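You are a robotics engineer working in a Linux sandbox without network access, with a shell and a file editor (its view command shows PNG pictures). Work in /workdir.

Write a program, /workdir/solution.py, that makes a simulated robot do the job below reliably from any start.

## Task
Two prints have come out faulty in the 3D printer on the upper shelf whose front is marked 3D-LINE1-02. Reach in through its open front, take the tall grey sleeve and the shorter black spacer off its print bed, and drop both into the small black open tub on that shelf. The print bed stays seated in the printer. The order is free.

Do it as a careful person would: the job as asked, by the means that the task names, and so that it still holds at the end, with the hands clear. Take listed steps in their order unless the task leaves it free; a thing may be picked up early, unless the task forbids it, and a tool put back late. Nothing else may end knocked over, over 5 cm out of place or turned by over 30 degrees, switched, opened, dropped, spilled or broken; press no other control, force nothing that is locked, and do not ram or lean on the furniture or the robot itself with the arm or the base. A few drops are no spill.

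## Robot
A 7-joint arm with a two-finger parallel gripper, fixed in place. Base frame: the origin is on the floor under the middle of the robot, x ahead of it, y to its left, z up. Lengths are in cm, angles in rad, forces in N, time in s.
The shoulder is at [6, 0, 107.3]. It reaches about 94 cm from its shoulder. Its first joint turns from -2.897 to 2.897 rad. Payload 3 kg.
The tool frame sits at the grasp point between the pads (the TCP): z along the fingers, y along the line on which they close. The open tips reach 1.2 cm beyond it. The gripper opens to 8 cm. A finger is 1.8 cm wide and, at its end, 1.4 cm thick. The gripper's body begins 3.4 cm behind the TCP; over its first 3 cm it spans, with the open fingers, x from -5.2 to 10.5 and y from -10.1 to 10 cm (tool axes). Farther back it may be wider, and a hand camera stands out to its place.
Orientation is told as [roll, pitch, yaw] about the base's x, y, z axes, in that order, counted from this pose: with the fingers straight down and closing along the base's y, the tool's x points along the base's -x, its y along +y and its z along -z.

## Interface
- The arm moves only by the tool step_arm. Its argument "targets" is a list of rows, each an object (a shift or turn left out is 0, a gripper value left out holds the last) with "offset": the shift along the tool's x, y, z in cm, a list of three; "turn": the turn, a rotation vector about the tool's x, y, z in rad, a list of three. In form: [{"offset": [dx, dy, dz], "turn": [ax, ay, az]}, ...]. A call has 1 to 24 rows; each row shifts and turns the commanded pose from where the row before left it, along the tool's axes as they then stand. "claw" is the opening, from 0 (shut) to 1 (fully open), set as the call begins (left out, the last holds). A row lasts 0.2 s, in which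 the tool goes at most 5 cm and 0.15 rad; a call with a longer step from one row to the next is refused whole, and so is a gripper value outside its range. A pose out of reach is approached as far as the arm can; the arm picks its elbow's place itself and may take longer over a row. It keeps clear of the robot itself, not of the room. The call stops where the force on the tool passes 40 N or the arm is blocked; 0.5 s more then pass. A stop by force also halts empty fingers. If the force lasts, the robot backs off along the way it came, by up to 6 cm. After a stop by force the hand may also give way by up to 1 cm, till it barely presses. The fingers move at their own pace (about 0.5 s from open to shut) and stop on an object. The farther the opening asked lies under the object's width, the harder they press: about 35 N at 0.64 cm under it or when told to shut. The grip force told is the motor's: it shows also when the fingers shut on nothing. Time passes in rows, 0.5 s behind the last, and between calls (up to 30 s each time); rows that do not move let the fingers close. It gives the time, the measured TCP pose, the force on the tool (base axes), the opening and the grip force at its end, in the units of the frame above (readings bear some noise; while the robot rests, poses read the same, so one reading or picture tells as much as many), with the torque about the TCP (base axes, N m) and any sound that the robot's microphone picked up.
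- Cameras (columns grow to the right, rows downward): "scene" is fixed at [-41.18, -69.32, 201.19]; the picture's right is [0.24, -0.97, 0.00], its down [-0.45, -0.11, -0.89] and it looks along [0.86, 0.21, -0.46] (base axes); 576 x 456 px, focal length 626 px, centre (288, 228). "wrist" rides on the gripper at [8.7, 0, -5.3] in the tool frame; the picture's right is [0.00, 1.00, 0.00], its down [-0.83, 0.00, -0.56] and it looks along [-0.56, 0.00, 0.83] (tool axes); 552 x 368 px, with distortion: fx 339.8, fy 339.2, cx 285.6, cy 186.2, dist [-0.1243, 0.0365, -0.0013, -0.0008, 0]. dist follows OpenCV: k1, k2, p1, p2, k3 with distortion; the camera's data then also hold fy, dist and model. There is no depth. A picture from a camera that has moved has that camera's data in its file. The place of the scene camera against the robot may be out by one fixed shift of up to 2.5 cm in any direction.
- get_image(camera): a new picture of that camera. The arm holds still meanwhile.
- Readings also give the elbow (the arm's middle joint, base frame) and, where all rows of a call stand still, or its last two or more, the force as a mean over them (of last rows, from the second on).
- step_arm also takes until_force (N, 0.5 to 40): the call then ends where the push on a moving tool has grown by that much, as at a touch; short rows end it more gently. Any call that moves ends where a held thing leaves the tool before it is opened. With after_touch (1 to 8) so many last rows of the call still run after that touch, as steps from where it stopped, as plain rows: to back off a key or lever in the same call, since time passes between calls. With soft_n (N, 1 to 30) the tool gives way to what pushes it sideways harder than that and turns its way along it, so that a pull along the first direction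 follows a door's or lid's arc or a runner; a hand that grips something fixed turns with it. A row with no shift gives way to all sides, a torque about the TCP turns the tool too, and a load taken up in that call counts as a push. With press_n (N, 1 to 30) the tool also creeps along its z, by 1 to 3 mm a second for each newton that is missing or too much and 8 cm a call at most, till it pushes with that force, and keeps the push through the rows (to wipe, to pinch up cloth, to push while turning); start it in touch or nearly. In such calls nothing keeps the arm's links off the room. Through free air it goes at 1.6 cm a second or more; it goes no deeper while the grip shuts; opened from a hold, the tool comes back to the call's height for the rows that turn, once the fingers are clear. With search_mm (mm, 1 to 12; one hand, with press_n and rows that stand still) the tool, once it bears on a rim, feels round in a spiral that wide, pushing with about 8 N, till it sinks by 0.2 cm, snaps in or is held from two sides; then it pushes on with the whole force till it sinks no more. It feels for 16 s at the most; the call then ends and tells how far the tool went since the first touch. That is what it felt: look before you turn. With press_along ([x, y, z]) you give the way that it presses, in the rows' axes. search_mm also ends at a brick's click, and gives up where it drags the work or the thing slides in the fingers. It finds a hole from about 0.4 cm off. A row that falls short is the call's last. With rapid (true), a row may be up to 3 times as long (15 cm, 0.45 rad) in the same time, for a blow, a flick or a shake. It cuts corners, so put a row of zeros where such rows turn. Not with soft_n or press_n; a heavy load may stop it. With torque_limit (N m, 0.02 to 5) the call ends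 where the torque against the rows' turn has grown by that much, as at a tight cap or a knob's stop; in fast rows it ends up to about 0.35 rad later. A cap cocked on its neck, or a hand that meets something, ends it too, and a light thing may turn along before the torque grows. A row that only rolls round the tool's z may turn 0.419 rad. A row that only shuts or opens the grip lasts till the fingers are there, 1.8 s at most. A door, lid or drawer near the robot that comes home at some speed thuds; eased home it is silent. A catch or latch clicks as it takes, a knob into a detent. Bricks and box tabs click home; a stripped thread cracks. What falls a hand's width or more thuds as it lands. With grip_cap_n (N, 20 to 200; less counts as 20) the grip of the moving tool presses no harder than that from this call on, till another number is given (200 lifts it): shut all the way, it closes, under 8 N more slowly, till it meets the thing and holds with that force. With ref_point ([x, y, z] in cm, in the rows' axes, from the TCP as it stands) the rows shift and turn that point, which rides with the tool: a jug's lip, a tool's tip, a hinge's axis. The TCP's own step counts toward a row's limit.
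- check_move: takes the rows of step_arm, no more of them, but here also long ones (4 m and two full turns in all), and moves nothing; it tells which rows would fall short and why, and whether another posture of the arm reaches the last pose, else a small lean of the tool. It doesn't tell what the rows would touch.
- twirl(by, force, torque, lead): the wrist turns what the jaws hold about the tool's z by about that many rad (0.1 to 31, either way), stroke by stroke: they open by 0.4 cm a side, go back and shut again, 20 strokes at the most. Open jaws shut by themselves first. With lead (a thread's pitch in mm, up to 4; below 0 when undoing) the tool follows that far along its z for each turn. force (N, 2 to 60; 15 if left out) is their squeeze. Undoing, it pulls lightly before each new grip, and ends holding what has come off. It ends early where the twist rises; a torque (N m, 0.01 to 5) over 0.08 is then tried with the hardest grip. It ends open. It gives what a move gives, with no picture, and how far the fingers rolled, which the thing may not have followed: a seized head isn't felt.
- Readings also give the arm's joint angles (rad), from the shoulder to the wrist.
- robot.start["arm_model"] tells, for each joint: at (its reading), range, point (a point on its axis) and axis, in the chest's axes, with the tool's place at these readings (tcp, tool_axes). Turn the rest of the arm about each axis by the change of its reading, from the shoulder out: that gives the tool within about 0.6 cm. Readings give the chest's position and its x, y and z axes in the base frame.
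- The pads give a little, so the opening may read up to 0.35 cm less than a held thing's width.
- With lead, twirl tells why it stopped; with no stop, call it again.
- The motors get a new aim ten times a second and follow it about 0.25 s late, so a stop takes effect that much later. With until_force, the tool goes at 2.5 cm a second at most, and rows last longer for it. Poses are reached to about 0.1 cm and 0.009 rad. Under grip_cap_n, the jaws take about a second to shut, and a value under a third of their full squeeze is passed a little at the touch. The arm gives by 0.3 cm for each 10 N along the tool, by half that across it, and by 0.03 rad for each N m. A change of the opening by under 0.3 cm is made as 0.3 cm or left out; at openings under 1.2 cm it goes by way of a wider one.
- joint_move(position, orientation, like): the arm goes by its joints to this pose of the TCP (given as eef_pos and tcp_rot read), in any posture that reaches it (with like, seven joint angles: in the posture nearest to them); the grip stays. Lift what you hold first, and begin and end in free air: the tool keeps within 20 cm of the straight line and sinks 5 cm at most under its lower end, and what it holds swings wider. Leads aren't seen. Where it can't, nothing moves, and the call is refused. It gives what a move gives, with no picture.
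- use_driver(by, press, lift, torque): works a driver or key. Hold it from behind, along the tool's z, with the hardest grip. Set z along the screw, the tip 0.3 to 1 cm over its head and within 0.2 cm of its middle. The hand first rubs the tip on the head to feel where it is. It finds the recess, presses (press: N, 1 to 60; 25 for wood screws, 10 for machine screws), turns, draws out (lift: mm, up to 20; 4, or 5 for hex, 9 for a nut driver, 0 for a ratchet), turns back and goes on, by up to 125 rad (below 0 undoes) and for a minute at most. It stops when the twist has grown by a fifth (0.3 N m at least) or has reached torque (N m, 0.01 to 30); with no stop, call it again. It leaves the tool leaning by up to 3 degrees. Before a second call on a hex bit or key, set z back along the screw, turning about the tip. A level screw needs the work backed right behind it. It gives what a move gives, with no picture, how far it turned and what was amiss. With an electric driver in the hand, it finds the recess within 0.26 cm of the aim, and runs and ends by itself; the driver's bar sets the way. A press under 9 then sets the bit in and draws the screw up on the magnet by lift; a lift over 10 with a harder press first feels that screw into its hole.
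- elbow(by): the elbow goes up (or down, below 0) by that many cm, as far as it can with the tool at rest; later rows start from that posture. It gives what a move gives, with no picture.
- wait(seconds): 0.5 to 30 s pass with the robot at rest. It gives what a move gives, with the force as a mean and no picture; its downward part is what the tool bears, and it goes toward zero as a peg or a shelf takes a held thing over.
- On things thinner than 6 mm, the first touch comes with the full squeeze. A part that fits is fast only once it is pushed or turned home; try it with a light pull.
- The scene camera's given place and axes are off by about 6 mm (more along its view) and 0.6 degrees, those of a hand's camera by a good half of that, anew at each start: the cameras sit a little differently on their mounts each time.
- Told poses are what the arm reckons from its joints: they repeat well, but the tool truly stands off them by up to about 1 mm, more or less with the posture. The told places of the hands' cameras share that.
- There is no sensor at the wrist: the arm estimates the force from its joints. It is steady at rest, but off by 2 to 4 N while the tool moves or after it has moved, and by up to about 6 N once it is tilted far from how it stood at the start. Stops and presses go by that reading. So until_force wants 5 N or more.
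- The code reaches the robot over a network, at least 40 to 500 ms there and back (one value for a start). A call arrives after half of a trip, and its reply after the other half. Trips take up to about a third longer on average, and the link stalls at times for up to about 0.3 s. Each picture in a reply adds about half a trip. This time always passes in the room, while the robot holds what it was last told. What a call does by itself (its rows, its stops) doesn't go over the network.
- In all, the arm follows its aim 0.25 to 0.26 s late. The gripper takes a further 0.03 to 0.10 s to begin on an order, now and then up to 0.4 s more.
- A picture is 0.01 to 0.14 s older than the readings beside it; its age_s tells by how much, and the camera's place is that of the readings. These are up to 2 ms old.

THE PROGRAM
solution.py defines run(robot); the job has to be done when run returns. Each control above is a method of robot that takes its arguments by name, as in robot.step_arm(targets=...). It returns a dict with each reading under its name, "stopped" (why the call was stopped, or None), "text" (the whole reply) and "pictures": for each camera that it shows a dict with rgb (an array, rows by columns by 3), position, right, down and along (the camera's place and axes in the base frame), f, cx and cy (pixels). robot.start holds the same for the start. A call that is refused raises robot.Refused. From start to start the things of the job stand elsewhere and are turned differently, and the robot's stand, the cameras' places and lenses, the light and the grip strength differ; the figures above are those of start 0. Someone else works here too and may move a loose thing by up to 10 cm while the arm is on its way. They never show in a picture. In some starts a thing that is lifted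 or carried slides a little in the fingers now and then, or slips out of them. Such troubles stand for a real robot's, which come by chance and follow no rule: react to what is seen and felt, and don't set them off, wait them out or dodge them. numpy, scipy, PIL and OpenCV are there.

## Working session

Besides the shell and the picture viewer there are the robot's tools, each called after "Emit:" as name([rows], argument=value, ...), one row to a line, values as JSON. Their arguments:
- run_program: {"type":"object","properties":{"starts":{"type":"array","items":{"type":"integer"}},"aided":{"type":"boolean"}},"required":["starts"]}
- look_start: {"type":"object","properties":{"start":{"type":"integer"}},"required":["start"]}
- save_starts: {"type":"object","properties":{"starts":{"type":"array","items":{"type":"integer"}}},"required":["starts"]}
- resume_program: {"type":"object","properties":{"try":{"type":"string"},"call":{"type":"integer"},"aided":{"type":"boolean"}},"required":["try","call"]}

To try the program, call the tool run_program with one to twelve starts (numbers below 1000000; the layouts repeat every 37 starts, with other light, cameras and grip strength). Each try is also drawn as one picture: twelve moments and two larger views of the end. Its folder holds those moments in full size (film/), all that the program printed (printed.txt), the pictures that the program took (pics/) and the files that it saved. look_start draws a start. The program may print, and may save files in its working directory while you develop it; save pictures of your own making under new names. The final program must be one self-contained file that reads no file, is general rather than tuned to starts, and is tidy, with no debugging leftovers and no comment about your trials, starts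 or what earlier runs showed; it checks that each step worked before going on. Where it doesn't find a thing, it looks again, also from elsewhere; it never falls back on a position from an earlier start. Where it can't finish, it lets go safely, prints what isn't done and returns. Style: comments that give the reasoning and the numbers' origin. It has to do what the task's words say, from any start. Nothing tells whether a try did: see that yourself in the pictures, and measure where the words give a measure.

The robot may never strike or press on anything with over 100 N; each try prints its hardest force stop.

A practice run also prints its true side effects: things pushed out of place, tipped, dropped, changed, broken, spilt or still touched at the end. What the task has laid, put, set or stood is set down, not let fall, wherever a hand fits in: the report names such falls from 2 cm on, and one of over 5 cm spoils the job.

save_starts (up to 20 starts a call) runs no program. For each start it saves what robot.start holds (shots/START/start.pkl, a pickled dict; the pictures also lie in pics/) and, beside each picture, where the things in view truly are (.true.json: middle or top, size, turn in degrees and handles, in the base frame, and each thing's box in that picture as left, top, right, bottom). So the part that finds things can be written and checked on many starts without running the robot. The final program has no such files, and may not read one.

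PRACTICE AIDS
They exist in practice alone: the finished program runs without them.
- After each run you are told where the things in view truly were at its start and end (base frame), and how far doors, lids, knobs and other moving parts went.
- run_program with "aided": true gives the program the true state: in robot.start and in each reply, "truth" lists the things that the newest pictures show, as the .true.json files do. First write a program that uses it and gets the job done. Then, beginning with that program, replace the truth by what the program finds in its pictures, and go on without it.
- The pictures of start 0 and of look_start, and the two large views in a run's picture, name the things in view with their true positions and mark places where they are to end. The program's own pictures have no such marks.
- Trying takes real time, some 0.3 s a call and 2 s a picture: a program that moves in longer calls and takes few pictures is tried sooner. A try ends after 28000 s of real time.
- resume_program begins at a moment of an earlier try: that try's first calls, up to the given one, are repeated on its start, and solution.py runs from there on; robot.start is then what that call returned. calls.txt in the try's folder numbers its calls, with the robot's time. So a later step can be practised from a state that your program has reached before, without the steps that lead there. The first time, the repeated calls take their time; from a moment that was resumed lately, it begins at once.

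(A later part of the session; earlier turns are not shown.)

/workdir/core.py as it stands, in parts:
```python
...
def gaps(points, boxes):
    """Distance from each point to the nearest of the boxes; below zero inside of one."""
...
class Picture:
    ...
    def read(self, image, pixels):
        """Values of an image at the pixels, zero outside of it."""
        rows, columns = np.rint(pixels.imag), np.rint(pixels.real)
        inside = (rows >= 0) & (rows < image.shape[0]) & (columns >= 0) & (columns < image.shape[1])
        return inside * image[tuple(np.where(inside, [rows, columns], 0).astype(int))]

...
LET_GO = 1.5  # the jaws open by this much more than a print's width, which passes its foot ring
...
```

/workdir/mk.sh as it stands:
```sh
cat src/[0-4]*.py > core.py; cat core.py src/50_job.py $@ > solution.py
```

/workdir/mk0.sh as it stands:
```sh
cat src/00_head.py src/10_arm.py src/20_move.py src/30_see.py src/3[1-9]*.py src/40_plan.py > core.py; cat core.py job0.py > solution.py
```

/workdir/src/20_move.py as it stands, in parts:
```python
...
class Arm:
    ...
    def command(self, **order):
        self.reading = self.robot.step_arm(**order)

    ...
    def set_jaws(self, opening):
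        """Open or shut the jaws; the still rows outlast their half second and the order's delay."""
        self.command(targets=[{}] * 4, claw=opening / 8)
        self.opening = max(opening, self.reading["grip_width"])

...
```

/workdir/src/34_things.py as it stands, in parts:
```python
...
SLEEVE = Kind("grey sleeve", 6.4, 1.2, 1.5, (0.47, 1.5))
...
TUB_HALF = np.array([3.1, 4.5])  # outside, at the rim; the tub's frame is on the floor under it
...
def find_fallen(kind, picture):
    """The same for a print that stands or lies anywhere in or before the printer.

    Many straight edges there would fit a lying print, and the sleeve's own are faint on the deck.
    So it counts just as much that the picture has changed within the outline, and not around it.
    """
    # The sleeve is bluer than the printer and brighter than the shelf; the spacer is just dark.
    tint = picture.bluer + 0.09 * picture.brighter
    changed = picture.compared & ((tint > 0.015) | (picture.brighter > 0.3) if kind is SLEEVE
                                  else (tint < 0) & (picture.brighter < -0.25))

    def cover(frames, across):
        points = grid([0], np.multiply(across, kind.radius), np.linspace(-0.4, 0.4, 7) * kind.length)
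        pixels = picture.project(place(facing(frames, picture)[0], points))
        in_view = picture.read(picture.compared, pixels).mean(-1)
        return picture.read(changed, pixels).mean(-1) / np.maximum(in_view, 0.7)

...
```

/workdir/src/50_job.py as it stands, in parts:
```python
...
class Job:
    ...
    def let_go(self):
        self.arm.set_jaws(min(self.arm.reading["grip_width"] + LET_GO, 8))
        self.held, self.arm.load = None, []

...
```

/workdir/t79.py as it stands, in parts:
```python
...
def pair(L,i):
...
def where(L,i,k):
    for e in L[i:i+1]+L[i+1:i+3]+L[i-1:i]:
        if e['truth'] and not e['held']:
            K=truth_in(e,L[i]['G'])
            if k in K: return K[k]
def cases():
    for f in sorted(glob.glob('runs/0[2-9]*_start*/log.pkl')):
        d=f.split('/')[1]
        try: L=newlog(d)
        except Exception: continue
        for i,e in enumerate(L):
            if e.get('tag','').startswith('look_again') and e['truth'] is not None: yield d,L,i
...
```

```bash
cd /workdir && cat src/20_move* && cat t79.py && cat dev_miss.py devlog.py
```

```text
class Trouble(Exception):
    """A step did not work out; the text tells what was seen or felt."""


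class NoWay(Trouble):
    """No move for a step leaves the arm room enough; nothing has moved."""


# A family of moves. For an array of options, moves(options) gives the poses that each passes, what
# it is worth, and a margin (cm) that must stay over zero. The search begins at the wish.
Family = namedtuple("Family", "moves wish spread opening")
Move = namedtuple("Move", "stops opening merit least")


def shortfall(slack, room):
    return np.square(np.maximum(room - slack, 0)).sum(-1)


class Arm:
    """Moves the robot, with all poses given in the printer's frame."""

    def __init__(self, robot):
        self.robot = robot
        self.reading = robot.start
        self.limits = np.array(robot.start["arm_model"]["range"], float)
        self.limits[ELBOW, 0], self.limits[WRIST, 0] = MOST_STRETCHED
        self.printer = np.eye(4)  # the printer's frame in the base frame
        self.opening = 8.0        # of the jaws, cm
        self.load = []            # balls (x, y, z, radius) round what the jaws hold
        self.things = []          # boxes round the loose things
        self.care = 1.0           # the share of their gaps that the arm's balls keep

    @property
    def joints(self):
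        return np.array(self.reading["joint angles"], float)

    @property
    def tool_in_base(self):
        axes = Rotation.from_euler("xyz", self.reading["tcp_rot"]).as_matrix() @ FINGERS_DOWN
        return pose(self.reading["eef_pos"], axes)

    @property
    def tool(self):
        return np.linalg.inv(self.printer) @ self.tool_in_base

    def bearing(self, point):
        """Direction from the shoulder to a point, in degrees."""
        u, v = np.subtract(point[:2], place(np.linalg.inv(self.printer), SHOULDER)[:2])
        return np.degrees(np.arctan2(v, u))

    def slack(self, postures, opening=None):
        """Room to spare (cm) in these postures; a joint near its stop counts as lack of room."""
        jaws = finger_balls(opening or self.opening) + self.load
        balls, frames = np.array(ARM_BALLS + [(TOOL, *ball, 0.1) for ball in jaws]), link_frames(postures)
        centres = np.concatenate([place(frames[..., k, :, :], balls[balls[:, 0] == k, 1:4])
                                  for k in range(TOOL + 1)], -2)
        found = np.minimum(gaps(centres, MAST), gaps(place(np.linalg.inv(self.printer), centres),
                                                     FURNITURE + self.things))
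        to_stop = np.minimum(postures - self.limits[:, 0], self.limits[:, 1] - postures).min(-1)
        return np.minimum((found - balls[:, 4] - self.care * balls[:, 5]).min(-1), 25 * (to_stop - 0.04))

    def foresee(self, paths, joints=None, opening=None):
        """Room to spare at each pose of each path, and the postures along them."""
        postures, misses = replay(self.joints if joints is None else joints, self.printer @ paths)
        return np.minimum(self.slack(postures, opening), 8 - 30 * misses), postures

    def elbow_places(self):
        """The present posture, then others that the elbow can swing to, each with its rise (cm)."""
        yield 0, self.joints
        needed = min(self.slack(self.joints), 0.5) - 0.2
        for wish in (4, -4, 9, -9):
            swing = swing_elbow(self.joints, wish)
            rise = np.diff(link_frames(swing[[0, -1]])[:, ELBOW, 2, 3])[0]
            if abs(rise) > abs(wish) - 3.5 and self.slack(swing).min() > needed:
                yield float(rise), swing[-1]

    def command(self, **order):
        self.reading = self.robot.step_arm(**order)

    def follow(self, stops, step=2.0, guard=None):
        """Go straight through the stops. With a guard (N), go slowly and halt at such a push."""
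        path = line([self.tool, *stops], step) if len(stops) else []
        for first in range(0, len(path), 24):
            poses = np.concatenate([self.tool[None], path[first:first + 24]])
            rows = [{"offset": change[:3, 3].tolist(),
                     "turn": Rotation.from_matrix(change[:3, :3]).as_rotvec().tolist()}
                    for change in np.linalg.inv(poses[:-1]) @ poses[1:]]
            self.command(targets=rows, **({"until_force": guard} if guard else {}))
            way, angle = apart(self.tool, poses[-1])
            if self.reading["stopped"] or way > 0.8 or angle > 0.05:
                raise Trouble(f"the move ended early ({self.reading['stopped'] or 'fell short'})")

    def set_jaws(self, opening):
        """Open or shut the jaws; the still rows outlast their half second and the order's delay."""
        self.command(targets=[{}] * 4, claw=opening / 8)
        self.opening = max(opening, self.reading["grip_width"])

    def best_move(self, family, joints, room):
        """The family's best move. How its first stop is reached is left to route()."""
        def judge(options):
            stops, value, margin = family.moves(options)
            paths = chain([self.tool, *stops], [5] + [3] * (len(stops) - 1))
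            spare = self.foresee(paths, joints, family.opening)[0][:, 4:]
            lack = shortfall(spare, room) + 30 * shortfall(spare, 0) + 100 * np.minimum(margin, 0) ** 2
            return value - lack, np.minimum(spare.min(1), margin)

        best = evolve(lambda options: judge(options)[0], family.wish, family.spread, size=96)[0][None]
        stops = [stop[0] for stop in family.moves(best)[0]]
        return Move(stops, family.opening, *np.ravel(judge(best)))

    def choose(self, families, room, purpose):
        """The best move of all the families, with that much room (cm) to spare if it can be had.

        If none is clear, other places of the elbow are tried, and last of all narrower gaps.
        """
        for self.care in (1.0, 0.4):
            for _, joints in self.elbow_places():
                moves = [self.best_move(family, joints, room) for family in families]
                moves = [move for move in moves if move.least > -0.1]
                if moves:
                    return max(moves, key=lambda move: move.merit)
        raise NoWay(f"the arm has no room to {purpose}")

    def route(self, stops, joints, room):
        """Two more stops that lead to the first of the given ones, and the least room on the way.

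        They lie on the straight line if that leaves the room (cm) to spare, else they are shifted
        and turned till it does. Near its ends a way can't have more room than the ends have.
        """
        start, goal = self.tool, stops[0]
        thirds = between(start, goal, 3)[:2]
        way, angle = apart(start, goal)
        counts = [int(np.clip(max(way / 4.5, angle / 0.25), 1, 9)) + 1] * 3 + [3] * (len(stops) - 1)

        def vias(changes):
            changes = changes.reshape(-1, 2, 6).swapaxes(0, 1)
            return [pose(third[:3, 3] + change[:, :3],
                         Rotation.from_rotvec(change[:, 3:] / 25).as_matrix() @ third[:3, :3])
                    for third, change in zip(thirds, changes)]

        def slack(changes):
            return self.foresee(chain([start, *vias(changes), *stops], counts), joints)[0]

        def merit(changes):
            spare = slack(changes)
            return (-shortfall(spare, wanted) - 10 * shortfall(spare, np.minimum(wanted, 0))
                    - 0.004 * np.square(changes).sum(1))

        best, steps = np.zeros((1, 12)), 3 * counts[0]
        straight, share = slack(best)[0], np.arange(1, steps + 1) / steps
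        wanted = np.clip(straight, 0, room)
        wanted[:steps] = np.minimum(room, np.minimum(
            self.slack(joints) + 0.25 * way * share, wanted[steps - 1] + 0.25 * way * (1 - share)))
        if (wanted - straight).max() > 0.2:
            best = evolve(merit, best[0], np.full(12, 2.5))[0][None]
        return [via[0] for via in vias(best)], (slack(best) - np.minimum(wanted, 0)).min()

    def go(self, stops, room=1.5, step=2.0):
        """Go to the first stop, in a posture from which the others can follow.

        If no way is clear from the present posture, the elbow is raised or lowered first.
        """
        for rise, joints in self.elbow_places():
            vias, least = self.route(stops, joints, room)
            if least > -0.3 and rise:
                self.reading = self.robot.elbow(by=rise)
                vias, least = self.route(stops, self.joints, room)
            if least > -0.3:
                return self.follow(vias + stops[:1], step)
        raise NoWay("there is no clear way for the arm")

    def unfold(self):
        """Go from any posture to a pose that overlooks the printer, with the camera on top.

        The hand has to roll by half a turn, so the way is drawn in joint space: a straight line
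        with three sine waves laid over each joint. The printer's place is known only to about
        4 cm so far, so that much room is sought. The way also decides where the elbow stays,
        so a round trip to the bed and the tub counts toward its merit.
        """
        start, to_printer = self.joints, np.linalg.inv(self.printer)
        share = np.arange(1, 37)[:, None] / 36
        waves = np.sin(np.pi * share * [1, 2, 3]) / [1, 2, 3]
        trip = [hand((-21, 4, 154), self.bearing((0, 4)) / 2, 25),
                hand((-8, 8, 153), self.bearing((0, 8)) / 2, 28),
                hand((-15, -20, 153), -40, 28), hand((-13, -35, 151), -55, 28)]

        def paths(options):
            u, yaw, pitch = np.clip(options[:, :3], (-34, -35, 8), (-25, 35, 25)).T
            goals = hand(np.c_[u, (u + 10) * np.tan(np.radians(yaw)), 153 + 0.3 * pitch], yaw, pitch)
            # Elbow up, facing the goal, and the last joint half a turn round, as its range allows.
            ahead = place(self.printer @ goals, (0, 0, -12)) - SHOULDER
            ends = np.tile([0, -0.8, 0, 2.0, 0, 1.2, -3.0], (len(options), 1))
            ends[:, 0] = np.arctan2(ahead[:, 1], ahead[:, 0])
            ends = replay(ends, between(link_frames(ends)[:, TOOL], self.printer @ goals, 10))[0]
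            postures = start + share * (ends[:, -1:] - start) + waves @ options[:, 3:].reshape(-1, 3, 7)
            return to_printer @ link_frames(postures)[:, :, TOOL]

        def merit(options):
            way = paths(options)
            slack, postures = self.foresee(np.hstack([way, chain([way[:, -1]] + trip, [2, 2, 4, 2])]))
            # Long steps could jump an obstacle, and lack of room is the worse the longer it lasts.
            steps = np.diff(postures[:, :len(share)], axis=1, prepend=np.tile(start, (len(way), 1, 1)))
            steps = np.linalg.norm(steps, axis=-1)
            lack = np.square(np.maximum(4.5 - slack[:, :len(share)], 0))
            return -(lack * (0.3 + 3 * steps) + 30 * np.square(steps)).sum(1) - 7 * shortfall(slack, 1.0)

        # A hand that starts under the shelf has to swing out sideways first, by the first joint.
        for swing in (0, 1.5, -1.5, 0.8, 2.2):
            mean = np.r_[-29, self.bearing((0, 0)) / 2, 15, np.zeros(21)]
            mean[3::7] = swing * np.array([0.6, 1, 1])
            best = evolve(merit, mean, np.r_[3, 12, 5, np.full(21, 0.35)], rounds=16, size=160)[0]
            way = paths(best[None])[0]
            slack = self.foresee(line([self.tool, *way], 3.0)[None])[0][0]
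            # The start itself may be tight; from there the room has to grow.
            if (slack > np.minimum(self.slack(start) - 1 + 0.2 * np.arange(len(slack)), 0)).all():
                return self.follow(way, step=3.0)
        raise NoWay("there is no clear way to the printer's front")
"""all compared pictures in the logs, with the truth: data set for find_fallen"""
from data import *
np.set_printoptions(suppress=True,precision=2,linewidth=200)
def pair(L,i):
    e=L[i];p=picof(e);T=toolof(e)
    first=[j for j,x in enumerate(L[:i]) if x['tag'].startswith('look_from<survey')]
    G=e['G'];j=min(first,key=lambda j:apart(toolof(dict(L[j],G=G)),T)[0]);old=picof(dict(L[j],G=G,mount=e['mount']))
    if apart(toolof(dict(L[j],G=G)),T)[0]>1: return None
    for c in grid([-1.2, 1.2], [-2.6, 0, 2.6], SHELF_Z + np.array([2, 4.5, 7])): old.hide(place(e['tub'],c),2.0)
    if j==first[-1]:
        for kind,uv in ((SLEEVE,(-4.5,-1.4)),(SPACER,(-5,7.6))):
            for z in np.linspace(-1,1,4)*(kind.length/2-kind.radius): old.hide(np.r_[uv,BED_Z+kind.length/2+z],1.25*kind.radius)
    p.compare(old);return p,first.index(j)
def where(L,i,k):
    for e in L[i:i+1]+L[i+1:i+3]+L[i-1:i]:
        if e['truth'] and not e['held']:
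            K=truth_in(e,L[i]['G'])
            if k in K: return K[k]
def cases():
    for f in sorted(glob.glob('runs/0[2-9]*_start*/log.pkl')):
        d=f.split('/')[1]
        try: L=newlog(d)
        except Exception: continue
        for i,e in enumerate(L):
            if e.get('tag','').startswith('look_again') and e['truth'] is not None: yield d,L,i
if __name__=='__main__':
    n=0
    for d,L,i in cases():
        n+=1
        for kind in (SLEEVE,SPACER):
            w=where(L,i,kind.name.split()[1])
            if w and w[0][2]<143 and gaps(w[0][None],[(L[i]['tub'],np.r_[TUB_HALF,200])])[0]>0:
                r=pair(L,i)
                if not r: continue
                p,view=r;q=p.project(w[0]+grid([-.4,0,.4],[-.4,0,.4],[0.3]))
                if p.read(p.compared,q).mean()>0.5: print(d,i,'view',view,kind.name[-6:],w[0].round(1),w[1],'brighter',np.median(p.read(p.brighter,q)).round(2),'bluer',np.median(p.read(p.bluer,q)).round(3),'share',round(float(find_fallen(kind,p)[1]),2))
    print(n)


# ---- sabotage: let one print go before the tub (development only)
_aim = Job.aim
def aim(self):
    stops = _aim(self)
    rnd = np.random.default_rng(int(self.robot.start['pictures']['scene']['rgb'].sum()))
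    kind = [SLEEVE, SPACER][rnd.integers(2)]
    if self.held[0] is kind and not hasattr(self, 'spoilt'):
        self.spoilt = True
        for back in np.arange(0, 14, 0.25):
            T = backed(stops[2], back)
            if gaps((T @ self.held[1])[None, :3, 3], [(self.tub, np.r_[TUB_HALF, 200])])[0] > kind.foot_radius + 0.5: break
        T = moved(T, (stops[0] - T)[2, 3] * UP); low = moved(T, -4 * UP)
        print('miss', kind.name, back, (low @ self.held[1])[:3, 3])
        stops = [stops[0], T, low]
    return stops
Job.aim = aim


# ---- development logger (not part of the final program)
import pickle, sys
np.set_printoptions(suppress=True, precision=2, linewidth=200)
_run = run
class _Spy:
    def __init__(s, robot):
        s.r = robot; s.start = robot.start; s.Refused = robot.Refused; s.log = []; s.last = robot.start; s.job = None
    def __getattr__(s, name):
        f = getattr(s.r, name)
        def g(**k):
            r = f(**k)
            if name == 'get_image':
                j = s.job; fr = sys._getframe(1); tags = []
                while fr and len(tags) < 3: tags.append(fr.f_code.co_name); fr = fr.f_back
                t = r.get('truth'); t = t if isinstance(t, list) or t is None else t['things']
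                s.log.append(dict(tag='<'.join(tags[1:]), cam=r['pictures'][k['camera']], truth=t, G=j.arm.printer, mount=j.mount, load=j.arm.load, held=j.held and (j.held[0].name, j.held[1]),
                                  tub=j.tub, reading={a: b for a, b in s.last.items() if a not in ('pictures', 'truth')}))
            else:
                s.last = r
                if r.get('stopped') or 'sound' in r: print('  !', r.get('stopped'), r.get('sound'), 't', r['clock'], s.job.arm.tool[:3, 3], 'now', (np.linalg.inv(s.job.arm.printer) @ [*r['eef_pos'], 1])[:3])
            return r
        return g
_init = Job.__init__
def _new(self, robot):
    robot.job = self; _init(self, robot)
Job.__init__ = _new
def run(robot):
    spy = _Spy(robot)
    try: _run(spy)
    finally: pickle.dump(spy.log, open('log.pkl', 'wb'))
```

```bash
cd /workdir && cat src/00_head* src/30_see* src/40_plan*
```

```text
"""Take the grey sleeve and the black spacer off the bed of printer 3D-LINE1-02 and drop them in the tub.

The scene camera places the printer roughly. The arm then turns its hand so that the camera is on
top, and with that camera measures the printer, reads its marking and finds the tub and the prints.
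The pictures have no depth, so each thing is found by fitting its known outline to their edges.
Each print is gripped from the front, carried low to the tub and let go in its mouth. If a print
is moved, slips or misses the tub, it is sought again and taken up from where it is.

The printer's opening is hardly taller than the hand, so each move is first played through on a
model of the arm and the furniture. Lengths are in cm; angles are in degrees, except for joints.
"""
from collections import namedtuple
from functools import partial

import cv2
import numpy as np
from scipy import ndimage
from scipy.optimize import least_squares
from scipy.spatial.transform import Rotation



# ---------------------------------------------------------------------------------------------
# Seeing: the known outlines of a thing are laid over a picture and moved till they meet its edges
# ---------------------------------------------------------------------------------------------

def strokes(corners, spacing=1.0, closed=False):
    """Edge samples along a polygon. A sample is a pair of points close together on the edge."""
    corners = np.array(list(corners) + list(corners[:1] if closed else []), float)
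    samples = []
    for a, b in zip(corners, corners[1:]):
        length = np.linalg.norm(b - a)
        count = max(int(length / spacing), 1)
        points = a + (np.arange(count)[:, None] + 0.5) / count * (b - a)
        samples.append(np.stack([points, points + 0.01 * (b - a) / length], 1))
    return np.concatenate(samples)


def ring(radius, z, count=16):
    angles = 2 * np.pi * np.arange(count)[:, None] / count + (0, 0.01)
    return np.stack([radius * np.cos(angles), radius * np.sin(angles), z + 0 * angles], -1)


def oblong(u, v, z, chamfer=0.0, spacing=1.0):
    """Edge samples of a level rectangle's sides, short of the corners by the chamfer."""
    sides = [[(end, v[0] + chamfer, z), (end, v[1] - chamfer, z)] for end in u]
    sides += [[(u[0] + chamfer, end, z), (u[1] - chamfer, end, z)] for end in v]
    return np.concatenate([strokes(side, spacing) for side in sides])


def laid(frames, samples):
    """Edge samples as they lie in each of the frames."""
    points = place(frames, samples.reshape(-1, 3))
    return points.reshape(points.shape[:-2] + samples.shape)


def flat_pose(x, y, z, yaw):
    x, y, z, yaw = np.broadcast_arrays(x, y, z, yaw)
    return pose(np.stack([x, y, z], -1), Rotation.from_rotvec(np.radians(yaw)[..., None] * UP).as_matrix())


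def grid(*axes):
    return np.stack(np.meshgrid(*axes, indexing="ij"), -1).reshape(-1, len(axes))


def as_pairs(pixels):
    return np.c_[pixels.real, pixels.imag].astype(np.float32)


class Picture:
    """A picture with its camera's data and its edges. Pixels are complex: column + i * row."""

    def __init__(self, data, stand=None):
        self.stand = stand  # the tool's pose in the base frame, for a picture of the hand camera
        self.camera = pose(data["position"], np.array([data["right"], data["down"], data["along"]]).T)
        self.lens = (data["f"], data.get("fy", data["f"]), data["cx"], data["cy"])
        self.distortion = data.get("dist", (0, 0, 0, 0, 0))
        self.rgb = np.asarray(data["rgb"], np.float32)
        self.grey = self.rgb.mean(2)
        self.free = np.ones(self.rgb.shape[:2], np.float32)
        # The root lifts the dark tub; blue less red tells the grey sleeve from the beige bed.
        root = np.sqrt(cv2.GaussianBlur(self.rgb, (0, 0), 1.2) + 4)
        planes = np.stack([root.mean(2), root[..., 2] - root[..., 0]])
        down, right = np.gradient(planes, axis=(1, 2))
        # Squaring the gradient doubles its angle, so that both signs of contrast count alike.
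        squares = np.square(right + 1j * down).sum(0)
        self.edges = (squares / np.median(np.abs(squares))).astype(np.complex64)
        self.fields = {}
        self.brighter = self.bluer = self.compared = None  # see compare()

    def project(self, points):
        x, y, z = np.moveaxis((points - self.camera[:3, 3]) @ self.camera[:3, :3], -1, 0)
        x, y = x / np.maximum(z, 0.01), y / np.maximum(z, 0.01)
        k1, k2, p1, p2, k3 = self.distortion
        fx, fy, cx, cy = self.lens
        r2 = x * x + y * y
        radial = 1 + r2 * (k1 + r2 * (k2 + r2 * k3))
        return (cx + fx * (x * radial + 2 * p1 * x * y + p2 * (r2 + 2 * x * x))
                + 1j * (cy + fy * (y * radial + 2 * p2 * x * y + p1 * (r2 + 2 * y * y))))

    def hide(self, centre, radius):
        """Leave out what a ball covers in the picture."""
        middle, edge = self.project(np.array([centre, centre - radius * self.camera[:3, 1]]))
        cv2.circle(self.free, (int(middle.real), int(middle.imag)), int(abs(edge - middle)) + 4, 0, -1)
        self.fields = {}

    def compare(self, earlier):
        """Note where this picture is brighter and bluer than an earlier one from the same stand."""
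        def tones(picture):  # logarithms, so that differences stand for ratios
            red, green, blue = np.moveaxis(np.log(cv2.GaussianBlur(picture.rgb, (0, 0), 1.5) + 8), 2, 0)
            return np.dstack([(red + green + blue) / 3, blue - red])

        points = place(self.camera, grid([-15, 0, 15], [-10, 0, 10], [28]))
        warp = cv2.findHomography(*(as_pairs(picture.project(points)) for picture in (earlier, self)))[0]
        old, free = (cv2.warpPerspective(image, warp, self.free.shape[::-1])
                     for image in (tones(earlier), earlier.free))
        new = tones(self)
        new -= np.median(new - old, (0, 1))  # exposure and colour cast may have changed
        near = np.ones((7, 7))               # the stands differ by up to 3 pixels' worth
        change = new - np.clip(new, cv2.erode(old, near), cv2.dilate(old, near))
        self.brighter, self.bluer = np.moveaxis(change, 2, 0)
        self.compared = cv2.erode(free * (self.grey < 225), near) * self.free > 0.99  # glare tells nothing

    def trace(self, samples):
        """Pixels of edge samples and the unit normals of the edge there."""
        pixels = self.project(samples)
        tangents = pixels[..., 1] - pixels[..., 0]
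        return pixels[..., 0], 1j * np.exp(1j * np.angle(tangents))

    def read(self, image, pixels):
        """Values of an image at the pixels, zero outside of it."""
        rows, columns = np.rint(pixels.imag), np.rint(pixels.real)
        inside = (rows >= 0) & (rows < image.shape[0]) & (columns >= 0) & (columns < image.shape[1])
        return inside * image[tuple(np.where(inside, [rows, columns], 0).astype(int))]

    def sample(self, image, pixels):
        """The same between the pixels' middles."""
        return ndimage.map_coordinates(image, [pixels.imag, pixels.real], order=1)

    def support(self, samples, blur):
        """For each sample, from -1 to 1: is there an edge of its direction within blur pixels?"""
        if blur not in self.fields:
            field = self.free * self.edges / (np.abs(self.edges) + 8)
            near, far = (ndimage.gaussian_filter(field, width) for width in (blur, 3 * blur + 3))
            self.fields[blur] = near - far  # so that a region full of edges gives no support
        pixels, normals = self.trace(samples)
        return (self.read(self.fields[blur], pixels) * np.conj(normals) ** 2).real

    def meet(self, samples, reach):
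        """The edge that each sample meets within reach (pixels): pixel, normal and strength."""
        pixels, normals = self.trace(samples)
        offsets = np.arange(-reach - 3, reach + 3.1, 0.25)
        across = pixels[:, None] + offsets * normals[:, None]
        edges = self.sample(self.edges, across)
        # Smoothing by 1.5 pixels merges the two sides of a thin line into its middle.
        strength = ndimage.gaussian_filter1d((edges * np.conj(normals[:, None]) ** 2).real, 6)
        peaks = (strength == ndimage.maximum_filter1d(strength, 5)) & (np.abs(offsets) <= reach)
        strength = np.maximum(strength, 0) * peaks
        best = np.argmax(np.log1p(strength) * np.exp(-0.5 * (offsets / reach) ** 2), 1)
        rows = np.arange(len(pixels))
        return across[rows, best], normals, strength[rows, best] * self.read(self.free, pixels)


def fit(pictures, outline, guess, spread, reaches):
    """Parameters that lay outline(parameters, picture) on the edges of all the pictures.

    The spread tells how far each may be from its guess. Also gives the share of the
    outline that ends up on an edge.
    """
    guess = found = np.array(guess, float)
    for reach in reaches:
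        matches = [picture.meet(outline(found, picture), reach) for picture in pictures]
        # Grain alone gives edges of strength 1 or so; clear ones weigh fully.
        weights = np.concatenate([np.clip((strength - 1) / 6, 0, 1) for _, _, strength in matches])

        def misses(parameters):
            return np.concatenate([
                ((picture.project(outline(parameters, picture)[:, 0]) - pixels) / normals).real
                for picture, (pixels, normals, _) in zip(pictures, matches)])

        for _ in range(3):
            trust = np.sqrt(weights / (1 + (4 * misses(found) / reach) ** 2))
            found = least_squares(lambda x: np.r_[trust * misses(x) / 2, (x - guess) / spread],
                                  found, method="lm", x_scale=spread).x
    return found, (weights * (np.abs(misses(found)) < 0.8 * reaches[-1])).mean()


def best_fit(results):
    """Of several pairs (what was found, the share that fits), the one that fits best."""
    return max(results, key=lambda result: result[1])


def best_of(options, score, count=1, apart=0):
    """The options with the highest scores, each differing from the others by more than apart."""
    scores = np.concatenate([score(options[k:k + 2000]) for k in range(0, len(options), 2000)])
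    best = []
    for _ in range(count):
        best.append(options[np.argmax(scores)])
        scores[(np.abs(options - best[-1]) <= apart).all(1)] = -np.inf
    return best


# ---------------------------------------------------------------------------------------------
# Where the hand looks from, takes a print and leaves it
# ---------------------------------------------------------------------------------------------

CAMERA_IN_TOOL = np.array([8.7, 0.0, -5.3])
LIFT = 0.7    # clears the bed, and leaves the camera its room under the roof
LET_GO = 1.5  # the jaws open by this much more than a print's width, which passes its foot ring


def print_box(kind, frame):
    return frame, np.array([kind.foot_radius, kind.foot_radius, kind.length / 2])


def tub_boxes(tub):
    """The tub's four walls."""
    (x, y), z = TUB_HALF, (SHELF_Z, RIM_Z)
    walls = [box((side * x, side * (x - TUB_WALL)), (-y, y), z) for side in (-1, 1)]
    walls += [box((-x, x), (side * y, side * (y - TUB_WALL)), z) for side in (-1, 1)]
    return [(tub @ frame, half) for frame, half in walls]


def print_balls(kind, frame):
    """Balls inside a print's outline, along its axis."""
    reach = kind.length / 2 - kind.radius
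    centres = place(frame, np.linspace(-reach, reach, 4)[:, None] * UP)
    return [(*centre, kind.radius) for centre in centres]


def backed(tools, way, slope=0.0):
    """The poses drawn back against the way that the fingers point, level or rising by the slope."""
    ahead = tools[..., :3, 2] * (1, 1, 0)
    ahead /= np.linalg.norm(ahead, axis=-1, keepdims=True)
    slope = np.radians(slope)[..., None]
    return moved(tools, way * (np.sin(slope) * UP - np.cos(slope) * ahead))


def seated(frame):
    """A print's frame, in the tool's, once the jaws have centred it and squared it up."""
    axis = frame[:3, 2]
    square = axis * ((0, 1, 0) if abs(axis[1]) > 0.7 else (1, 0, 1))
    turn = Rotation.from_rotvec(np.cross(axis, square / np.linalg.norm(square)))
    return pose(frame[:3, 3] * (1, 0, 1), turn.as_matrix() @ frame[:3, :3])


def plan_view(arm, target, distance, yaw, pitch):
    """A pose near the wished one from which the hand camera sees the target over the fingers."""
    wish, spread = np.array([distance, yaw, pitch, 0, 8]), np.array([4, 15, 8, 8, 5])

    def moves(options):
        distance, yaw, pitch, aside, below = options.T
        # The camera's axis dips 34 degrees more than the fingers do.
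        sight = hand((0, 0, 0), yaw + aside, pitch + 34 - below)[:, :3, 2]
        stand = hand(target - distance[:, None] * sight, yaw, pitch) @ pose(-CAMERA_IN_TOOL)
        return [stand], -np.square((options - wish) / spread).sum(1) / 2, np.inf

    return arm.choose([Family(moves, wish, spread, arm.opening)], 2.0, "look").stops


def plan_grip(arm, kind, frame):
    """The best grip of a print: a stop 7 cm before it, one just over the grip, and the grip.

    On the bed the hand comes in level, as the roof leaves the camera only about 2 cm; a dip near
    27 degrees keeps the gripper's body off the bed and the wrist under the roof. Where reach or
    room run short, the print is taken nearer its top and nearer the fingertips.
    """
    axis = frame[:3, 2] * (1 if frame[2, 2] > 0 else -1)
    easy_yaw, standing = arm.bearing(frame[:3, 3]) / 2, axis[2] > 0.95

    def family(width, play, wish, spread, reach):
        """Options hold yaw, pitch, the place along the axis, how far the TCP stays short of the
        axis, and the slope of the way in. Reach limits how far each may be from the wish."""
        def moves(options):
            options = np.clip(options, *(np.add(wish, side) for side in np.transpose(reach)))
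            yaw, pitch, along, short, slope = options.T
            # Over a lying print the TCP stays 0.7 cm higher, so that the tips clear the floor.
            grips = hand(frame[:3, 3] + along[:, None] * axis + (not standing) * 0.7 * UP, yaw, pitch)
            grips = moved(grips, -short[:, None] * grips[:, :3, 2])
            above = moved(grips, LIFT * UP)
            cost = np.square((options - wish) / spread).sum(1) / 6 + np.square((yaw - easy_yaw) / 60)
            return [backed(above, 7, slope), above, grips], play - cost, np.inf

        return Family(moves, wish, spread, min(width + play, 8))

    def level(turn):
        """The yaw nearest the easy one at which the hand points along a lying print, plus turn."""
        return easy_yaw + (np.degrees(np.arctan2(axis[1], axis[0])) + turn - easy_yaw + 90) % 180 - 90

    # At most, the pads cover the last centimetre of a print and their ends pass its axis by 0.5 cm.
    last, families = kind.length / 2 - 1.2, []
    for play in (3.6, 1.6):
        if standing:
            families.append(family(2 * kind.radius, play, (easy_yaw, 27, 1, 0, 0), (15, 6, 0.4, 0.2, 8),
                                   [(-90, 90), (-30, 40), (-1.5, last), (0, 0.7), (0, 60)]))
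        else:
            # The jaws close level and square a lying print up: on its flanks by as much as the
            # play allows, on its ends by 10 degrees.
            skew = 12 + 5 * play
            families.append(family(2 * kind.radius, play, (level(0), 45, 0, 0, 35), (10, 12, 0.8, 0.1, 15),
                                   [(-skew, skew), (-30, 40), (-last, last), (0, 0.2), (-35, 40)]))
            families.append(family(kind.length, play, (level(90), 45, 0, 0, 35), (4, 12, 0.1, 0.1, 15),
                                   [(-10, 10), (-30, 40), (0, 0), (0, 0.2), (-35, 40)]))
    return arm.choose(families, 1.0, f"grip the {kind.name}")


def plan_release(arm, kind, held, tub, taken):
    """Stops that bring the held print into the tub's mouth: before it, over it and in it.

    The print keeps off the place (x, y in the tub's frame) that is taken by the other one:
    if its foot caught the top of the standing sleeve, it could jam between that and the rim.
    """
    spine = place(held, np.array([-0.5, 0, 0.5])[:, None] * kind.length * UP)  # foot, middle, top
    radii = np.array([kind.foot_radius, kind.radius, kind.radius])
    # The opened fingers are as wide as the mouth and would wedge in it, so their tips stay over it.
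    opening = min(arm.opening + LET_GO, 8)
    tips = grid([-0.9, 0.9], np.array([-1, 1]) * (opening / 2 + 1.4), [1.2])

    def moves(options, least_gap):
        tools = hand(options[:, :3], *options[:, 3:].T)
        in_tub = np.linalg.inv(tub) @ tools
        points, axis = place(in_tub, spine), (in_tub @ held)[:, :3, 2]
        across = np.sqrt(1 - np.clip(axis, -1, 1) ** 2)  # how far a ring reaches along each axis
        lean, to_wall = across[:, 2], TUB_HALF - TUB_WALL - np.abs(points[..., :2])
        margins = (to_wall - radii[:, None] * across[:, None, :2]).min(-1)
        gap = (np.linalg.norm(points[..., :2] - taken, axis=-1) - radii).min(-1) - SLEEVE.radius
        lowest = points[..., 2].min(-1) - lean * kind.foot_radius
        over = moved(tools, np.maximum(RIM_Z + 1.2 - lowest, 0.1)[:, None] * UP)
        # A centimetre of room all round comes first; then a short fall and an upright print.
        wall = margins.min(-1)
        value = 8 * (np.minimum(np.minimum(wall, gap), 1.1) + 0.1 * wall + 0.15 * gap
                     - 0.15 * points[:, 1, 2] - 2 * lean ** 2)
        # If need be, the upper end overhangs the rim: with the rest well inside, the print tips in.
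        margins[np.arange(len(tools)), np.where(axis[:, 2] > 0, 2, 0)] += 2.5 * lean
        # The places of tub and print are each known to about 0.15 cm.
        over_rim = place(tools, tips)[..., 2].min(-1) - RIM_Z
        margin = np.minimum(margins.min(-1) - 0.4 * lean, over_rim) - 0.35
        return [backed(moved(over, 1.5 * UP), 6), over, tools], value, np.minimum(margin, gap - least_gap)

    def choose(least_gap):
        away, spread = -1.5 * np.sign(taken[1]), (1, 1, 1, 12, 8, 8)
        wishes = [(*place(tub, (0, y, RIM_Z + 3)), yaw, 28, 0)
                  for y, yaw in ((away, -35), (away, -65), (-away, -50))]
        families = [Family(partial(moves, least_gap=least_gap), wish, spread, opening) for wish in wishes]
        return arm.choose(families, 0.8, "get over the tub").stops

    try:
        return choose(0.4)
    except NoWay:  # a foot that meets the sleeve's edge mostly glances off
        return choose(-np.inf)
```

```bash
cd /workdir && python - <<'E'
import re
p='src/20_move.py'; s=open(p).read()
s=s.replace("""        self.command(targets=[{}] * 4, claw=opening / 8)
""","""        opening = min(opening, 8)
        self.command(targets=[{}] * 4, claw=opening / 8)
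""")
open(p,'w').write(s)
p='src/50_job.py'; s=open(p).read()
s=s.replace("""self.arm.set_jaws(min(self.arm.reading["grip_width"] + LET_GO, 8))""","""self.arm.set_jaws(self.arm.reading["grip_width"] + LET_GO)""")
open(p,'w').write(s)
E
sh mk.sh; cat data.py; time OMP_NUM_THREADS=1 python t79.py
```

```text
import glob,pickle,json,numpy as np,cv2,dev,os
from core import *
def truthW(things):
    o,a=dev.frame_from_truth(things);return pose(o,dev.rz(a))
def scenes():
    out=[]
    for s in sorted(int(x) for x in os.listdir('shots')):
        d,t=dev.load(s);out.append((s,d['pictures']['scene'],truthW(t)))
    for f in sorted(glob.glob('runs/01[12]_start*/log.pkl')):
        d=os.path.dirname(f);c=json.load(open(d+'/pics/000_scene.json'));c['rgb']=cv2.imread(d+'/pics/000_scene.png')[:,:,::-1]
        out.append((int(d.split('start')[1]),c,pickle.load(open(f,'rb'))[0]['W']))
    return out
def logs(pat='runs/01[12]_start*/log.pkl'):
    for f in sorted(glob.glob(pat)):
        yield int(f.split('start')[1].split('/')[0]),pickle.load(open(f,'rb'))
def things(e):
    W=e['W'];inv=np.linalg.inv(W);K={};yaw=np.degrees(np.arctan2(W[1,0],W[0,0]))
    for x in e['truth']:
        p=place(inv,x['centre'])
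        if x['name']=='purge tub':K['tub']=(p,(x['yaw']-yaw+90)%180-90)
        elif x['name']=='printed sleeve':K['sleeve']=(p,x['tilt'])
        elif x['name']=='printed spacer' and p[1]<34:K['spacer']=(p,x['tilt'])
    return K
def draw(pic,samples,z=2,g=.55,col=(0,0,255),im=None):
    if im is None: im=cv2.resize((255*(pic.rgb/255)**g).astype(np.uint8)[:,:,::-1],None,fx=z,fy=z,interpolation=cv2.INTER_CUBIC)
    for p in pic.project(samples.reshape(-1,2,3)[:,0]):
        if abs(p)<2000: cv2.circle(im,(int(((p.real+.5)*z-.5)*8),int(((p.imag+.5)*z-.5)*8)),8,col,-1,cv2.LINE_AA,3)
    return im
def fingers(p,e,G,held=None):
    r=e['reading'];T=np.linalg.inv(G)@pose(r['eef_pos'],Rotation.from_euler("xyz", r["tcp_rot"]).as_matrix() @ FINGERS_DOWN)
    balls=np.array(finger_balls(r['grip_width']))
    for b in balls:
        c=place(T,b[:3]);q=p.project(c);rad=1.25*abs(p.project(c+b[3]*p.camera[:3,1]*-1)-q)
        cv2.circle(p.free,(int(q.real),int(q.imag)),int(rad),0,-1)
    if r['grip_width']<2.5 and r['grip_width']>1:
        cv2.circle(p.free,(280,335),70,0,-1)
    return T
_R={}
def registered(log,s):
    """pictures in the estimated printer frame; returns pictures, G"""
    f='reg.pkl';R=pickle.load(open(f,'rb')) if os.path.exists(f) else {}
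    W=log[0]['W']
    def pics(G,mount,es):
        P=[]
        for e in es:
            p=Picture(e['cam']);p.camera=np.linalg.inv(G)@p.camera@mount;p.tool=fingers(p,e,G);P.append(p)
        return P
    if s not in R:
        D,mount,sh=register(pics(W,np.eye(4),log[:4]),0.5);R[s]=(W@D,mount);pickle.dump(R,open(f,'wb'))
    G,mount=R[s];es=[e for e in log if 'dist' in e['cam']]
    return es,pics(G,mount,es),G
def truth_in(e,G):
    return things(dict(e,W=G))
def newlog(d):
    log=pickle.load(open(f'runs/{d}/log.pkl','rb'));return [e for e in log if 'dist' in e['cam']]
def toolof(e):
    r=e['reading'];return np.linalg.inv(e['G'])@pose(r['eef_pos'],Rotation.from_euler("xyz", r["tcp_rot"]).as_matrix() @ FINGERS_DOWN)
def picof(e,hide=True):
    p=Picture(e['cam']);p.camera=np.linalg.inv(e['G'])@p.camera@e['mount'];T=toolof(e)
    if hide:
        for b in finger_balls(e['reading']['grip_width'])+e['load']: p.hide(place(T,b[:3]),1.15*b[3])
    return p
def sheet(ims,name='view/s.png',n=3):
    ims=list(ims)
    while len(ims)%n:ims.append(ims[0]*0)
    cv2.imwrite(name,np.vstack([np.hstack(ims[i:i+n]) for i in range(0,len(ims),n)]))
class _R: pass
_MODEL=pickle.load(open('shots/0/start.pkl','rb'))['arm_model']
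def armof(e):
    r=_R();r.start=dict(e['reading'],arm_model=_MODEL);a=Arm(r);a.printer=e['G'];a.opening=e['reading']['grip_width'];a.load=e['load'];return a
def explain(arm,post):
    """which ball / box / joint limits the slack"""
    balls,frames=arm.balls(),link_frames(post);out=[]
    for b in balls:
        c=place(frames[int(b[0])],b[1:4]);cp=place(np.linalg.inv(arm.printer),c)
        for j,bx in enumerate(FURNITURE+arm.things):
            out.append((float(gaps(cp[None],[bx])[0]-b[4]-b[5]),tuple(b[:4]),j))
        out.append((float(gaps(c[None],MAST)[0]-b[4]-b[5]),tuple(b[:4]),'mast'))
    ts=np.minimum(post-arm.limits[:,0],arm.limits[:,1]-post);out.append((25*(ts.min()-.04),'joint',int(ts.argmin())))
    out.sort(key=lambda x:x[0]);return [(round(a,2),tuple(float(x) for x in b) if b!='joint' else b,c) for a,b,c in out[:3]]
def ypr(T):
    level = np.array([[0.0, 0.0, 1.0], [0.0, -1.0, 0.0], [1.0, 0.0, 0.0]])
    return Rotation.from_matrix(T[:3,:3]@level.T).as_euler('ZYX',degrees=True)
021_start40 27 view 3 spacer [-19.2 -26.7 141.3] 0 brighter -0.24 bluer -0.06 share 0.53
021_start40 28 view 1 sleeve [-19.2 -29.7 142.5] 0 brighter -0.64 bluer -0.055 share 0.56
021_start40 28 view 1 spacer [-19.2 -26.7 141.3] 0 brighter -1.27 bluer -0.078 share 0.54
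021_start40 31 view 3 spacer [-19.2 -26.7 141.3] 0 brighter -0.2 bluer -0.065 share 0.46
021_start40 32 view 1 sleeve [-19.2 -29.7 142.5] 0 brighter -0.64 bluer -0.077 share 0.6
021_start40 32 view 1 spacer [-19.2 -26.7 141.3] 0 brighter -1.23 bluer -0.055 share 0.53
021_start40 36 view 3 spacer [-19.2 -26.7 141.3] 0 brighter -0.16 bluer -0.08 share 0.46
021_start40 37 view 1 sleeve [-19.1 -29.8 142.5] 0 brighter -0.58 bluer -0.058 share 0.62
021_start40 37 view 1 spacer [-19.2 -26.7 141.3] 0 brighter -1.22 bluer -0.048 share 0.56
021_start42 16 view 0 sleeve [-24.4 -41.  140.1] 90 brighter 0.87 bluer 0.0 share 0.83
021_start42 22 view 1 sleeve [-24.4 -41.  140.1] 90 brighter 0.67 bluer -0.0 share 0.62
021_start42 25 view 0 sleeve [-24.4 -41.  140.1] 90 brighter 0.86 bluer 0.0 share 0.82
021_start42 28 view 0 sleeve [-24.4 -41.  140.1] 90 brighter 0.85 bluer 0.0 share 0.82
021_start51 10 view 3 sleeve [-22.1 -35.7 140.3] 93 brighter 0.14 bluer -0.131 share 0.43
021_start51 11 view 1 sleeve [-22.1 -35.7 140.3] 93 brighter 0.4 bluer -0.115 share 0.67
021_start51 16 view 3 sleeve [-22.1 -35.7 140.3] 93 brighter 0.15 bluer -0.132 share 0.4
021_start51 17 view 1 sleeve [-22.1 -35.7 140.3] 93 brighter 0.39 bluer -0.111 share 0.7
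021_start51 20 view 3 sleeve [-22.1 -35.7 140.3] 93 brighter 0.14 bluer -0.131 share 0.39
021_start51 21 view 1 sleeve [-22.1 -35.7 140.3] 93 brighter 0.41 bluer -0.113 share 0.72
021_start51 24 view 3 sleeve [-22.1 -35.7 140.3] 93 brighter 0.15 bluer -0.133 share 0.42
021_start51 25 view 1 sleeve [-22.1 -35.7 140.3] 93 brighter 0.42 bluer -0.117 share 0.68
021_start51 28 view 3 sleeve [-22.1 -35.7 140.3] 93 brighter 0.15 bluer -0.131 share 0.46
021_start51 29 view 1 sleeve [-22.1 -35.7 140.3] 93 brighter 0.39 bluer -0.113 share 0.65
021_start51 34 view 3 sleeve [-22.1 -35.7 140.3] 93 brighter 0.14 bluer -0.133 share 0.42
021_start51 35 view 1 sleeve [-22.1 -35.7 140.3] 93 brighter 0.4 bluer -0.111 share 0.67
021_start51 41 view 3 sleeve [-22.1 -35.7 140.3] 93 brighter 0.14 bluer -0.131 share 0.48
021_start51 42 view 1 sleeve [-22.1 -35.7 140.3] 93 brighter 0.41 bluer -0.112 share 0.68
021_start51 45 view 3 sleeve [-22.1 -35.7 140.3] 93 brighter 0.13 bluer -0.131 share 0.44
021_start51 46 view 1 sleeve [-22.1 -35.7 140.3] 93 brighter 0.43 bluer -0.112 share 0.74
021_start51 51 view 3 sleeve [-22.1 -35.7 140.3] 93 brighter 0.15 bluer -0.132 share 0.44
021_start51 52 view 1 sleeve [-22.1 -35.7 140.3] 93 brighter 0.39 bluer -0.115 share 0.7
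025_start88 17 view 0 spacer [-24.2 -22.1 140. ] 95 brighter -0.06 bluer 0.0 share 0.47
046_start214 20 view 1 spacer [-21.3 -29.2 140. ] 95 brighter -0.53 bluer 0.0 share 0.82
046_start214 25 view 3 spacer [-20.1 -29.9 140. ] 95 brighter -0.47 bluer 0.0 share 0.8
046_start224 12 view 1 sleeve [-17.6 -30.8 140.3] 93 brighter 0.05 bluer -0.037 share 0.0
046_start224 19 view 1 sleeve [-17.6 -30.8 140.3] 93 brighter 0.05 bluer -0.046 share 0.0
046_start225 11 view 1 sleeve [-19.2 -22.3 140.3] 93 brighter 0.3 bluer -0.058 share 0.62
046_start226 18 view 1 spacer [-19.3 -33.2 140.9] 0 brighter -0.41 bluer -0.064 share 0.76
046_start226 22 view 0 spacer [-22.9 -38.6 140.9] 0 brighter -0.71 bluer -0.05 share 0.57
046_start226 23 view 1 spacer [-22.9 -38.6 140.9] 0 brighter -0.45 bluer -0.042 share 0.65
046_start227 18 view 1 spacer [ -9.5 -30.8 140. ] 95 brighter -0.12 bluer 0.0 share 0.0
046_start228 11 view 1 sleeve [-22.  -33.1 140.3] 93 brighter 0.1 bluer -0.08 share 0.32
046_start228 18 view 1 sleeve [-22.  -33.1 140.3] 93 brighter 0.12 bluer -0.079 share 0.37
426
real	0m43.624s
user	0m42.673s
sys	0m0.825s
```

```bash
cd /workdir && cat > t80.py <<'E'
"""regression of find_fallen (sleeve) over all compared pictures"""
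import sys
from t79 import *
part=int(sys.argv[1])
for n,(d,L,i) in enumerate(cases()):
    if n%2!=part: continue
    r=pair(L,i)
    if not r: continue
    p,view=r;kind=SLEEVE
    w=where(L,i,'sleeve')
    f,share=find_fallen(kind,p)
    err=np.linalg.norm(f[:3,3]-w[0]) if (w and f is not None) else -1
    intub=w and gaps(w[0][None],[(L[i]['tub'],np.r_[TUB_HALF,200])])[0]<=0
    print(d,i,'view',view,'true',w[0].round(1) if w else None,'intub',bool(intub),'found',None if f is None else f[:3,3].round(1),'err',round(float(err),1),'share',round(float(share),2),flush=True)
E
export OMP_NUM_THREADS=1
(python t80.py 0 > o80a0.txt & python t80.py 1 > o80a1.txt; wait); cat o80a?.txt | wc -l
python - <<'E'
p='src/34_things.py'; s=open(p).read()
old=s[s.index("    # The sleeve is bluer than the printer and brighter"):s.index("    def cover(frames, across):")]
new='''    # The sleeve is bluer than the printer; against the bluish shelf it is brighter, or as bright
    # and less blue. The spacer is just dark.
    tint = picture.bluer + 0.09 * picture.brighter
    if kind is SLEEVE:
        changed = (tint > 0.015) | (picture.brighter > 0.3) | ((picture.brighter >= 0) & (picture.bluer < -0.02))
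    else:
        changed = (tint < 0) & (picture.brighter < -0.25)
    changed &= picture.compared

'''
open(p,'w').write(s.replace(old,new))
E
sh mk.sh; (python t80.py 0 > o80b0.txt & python t80.py 1 > o80b1.txt; wait); cat o80b?.txt | wc -l
```

```text
426
426
```

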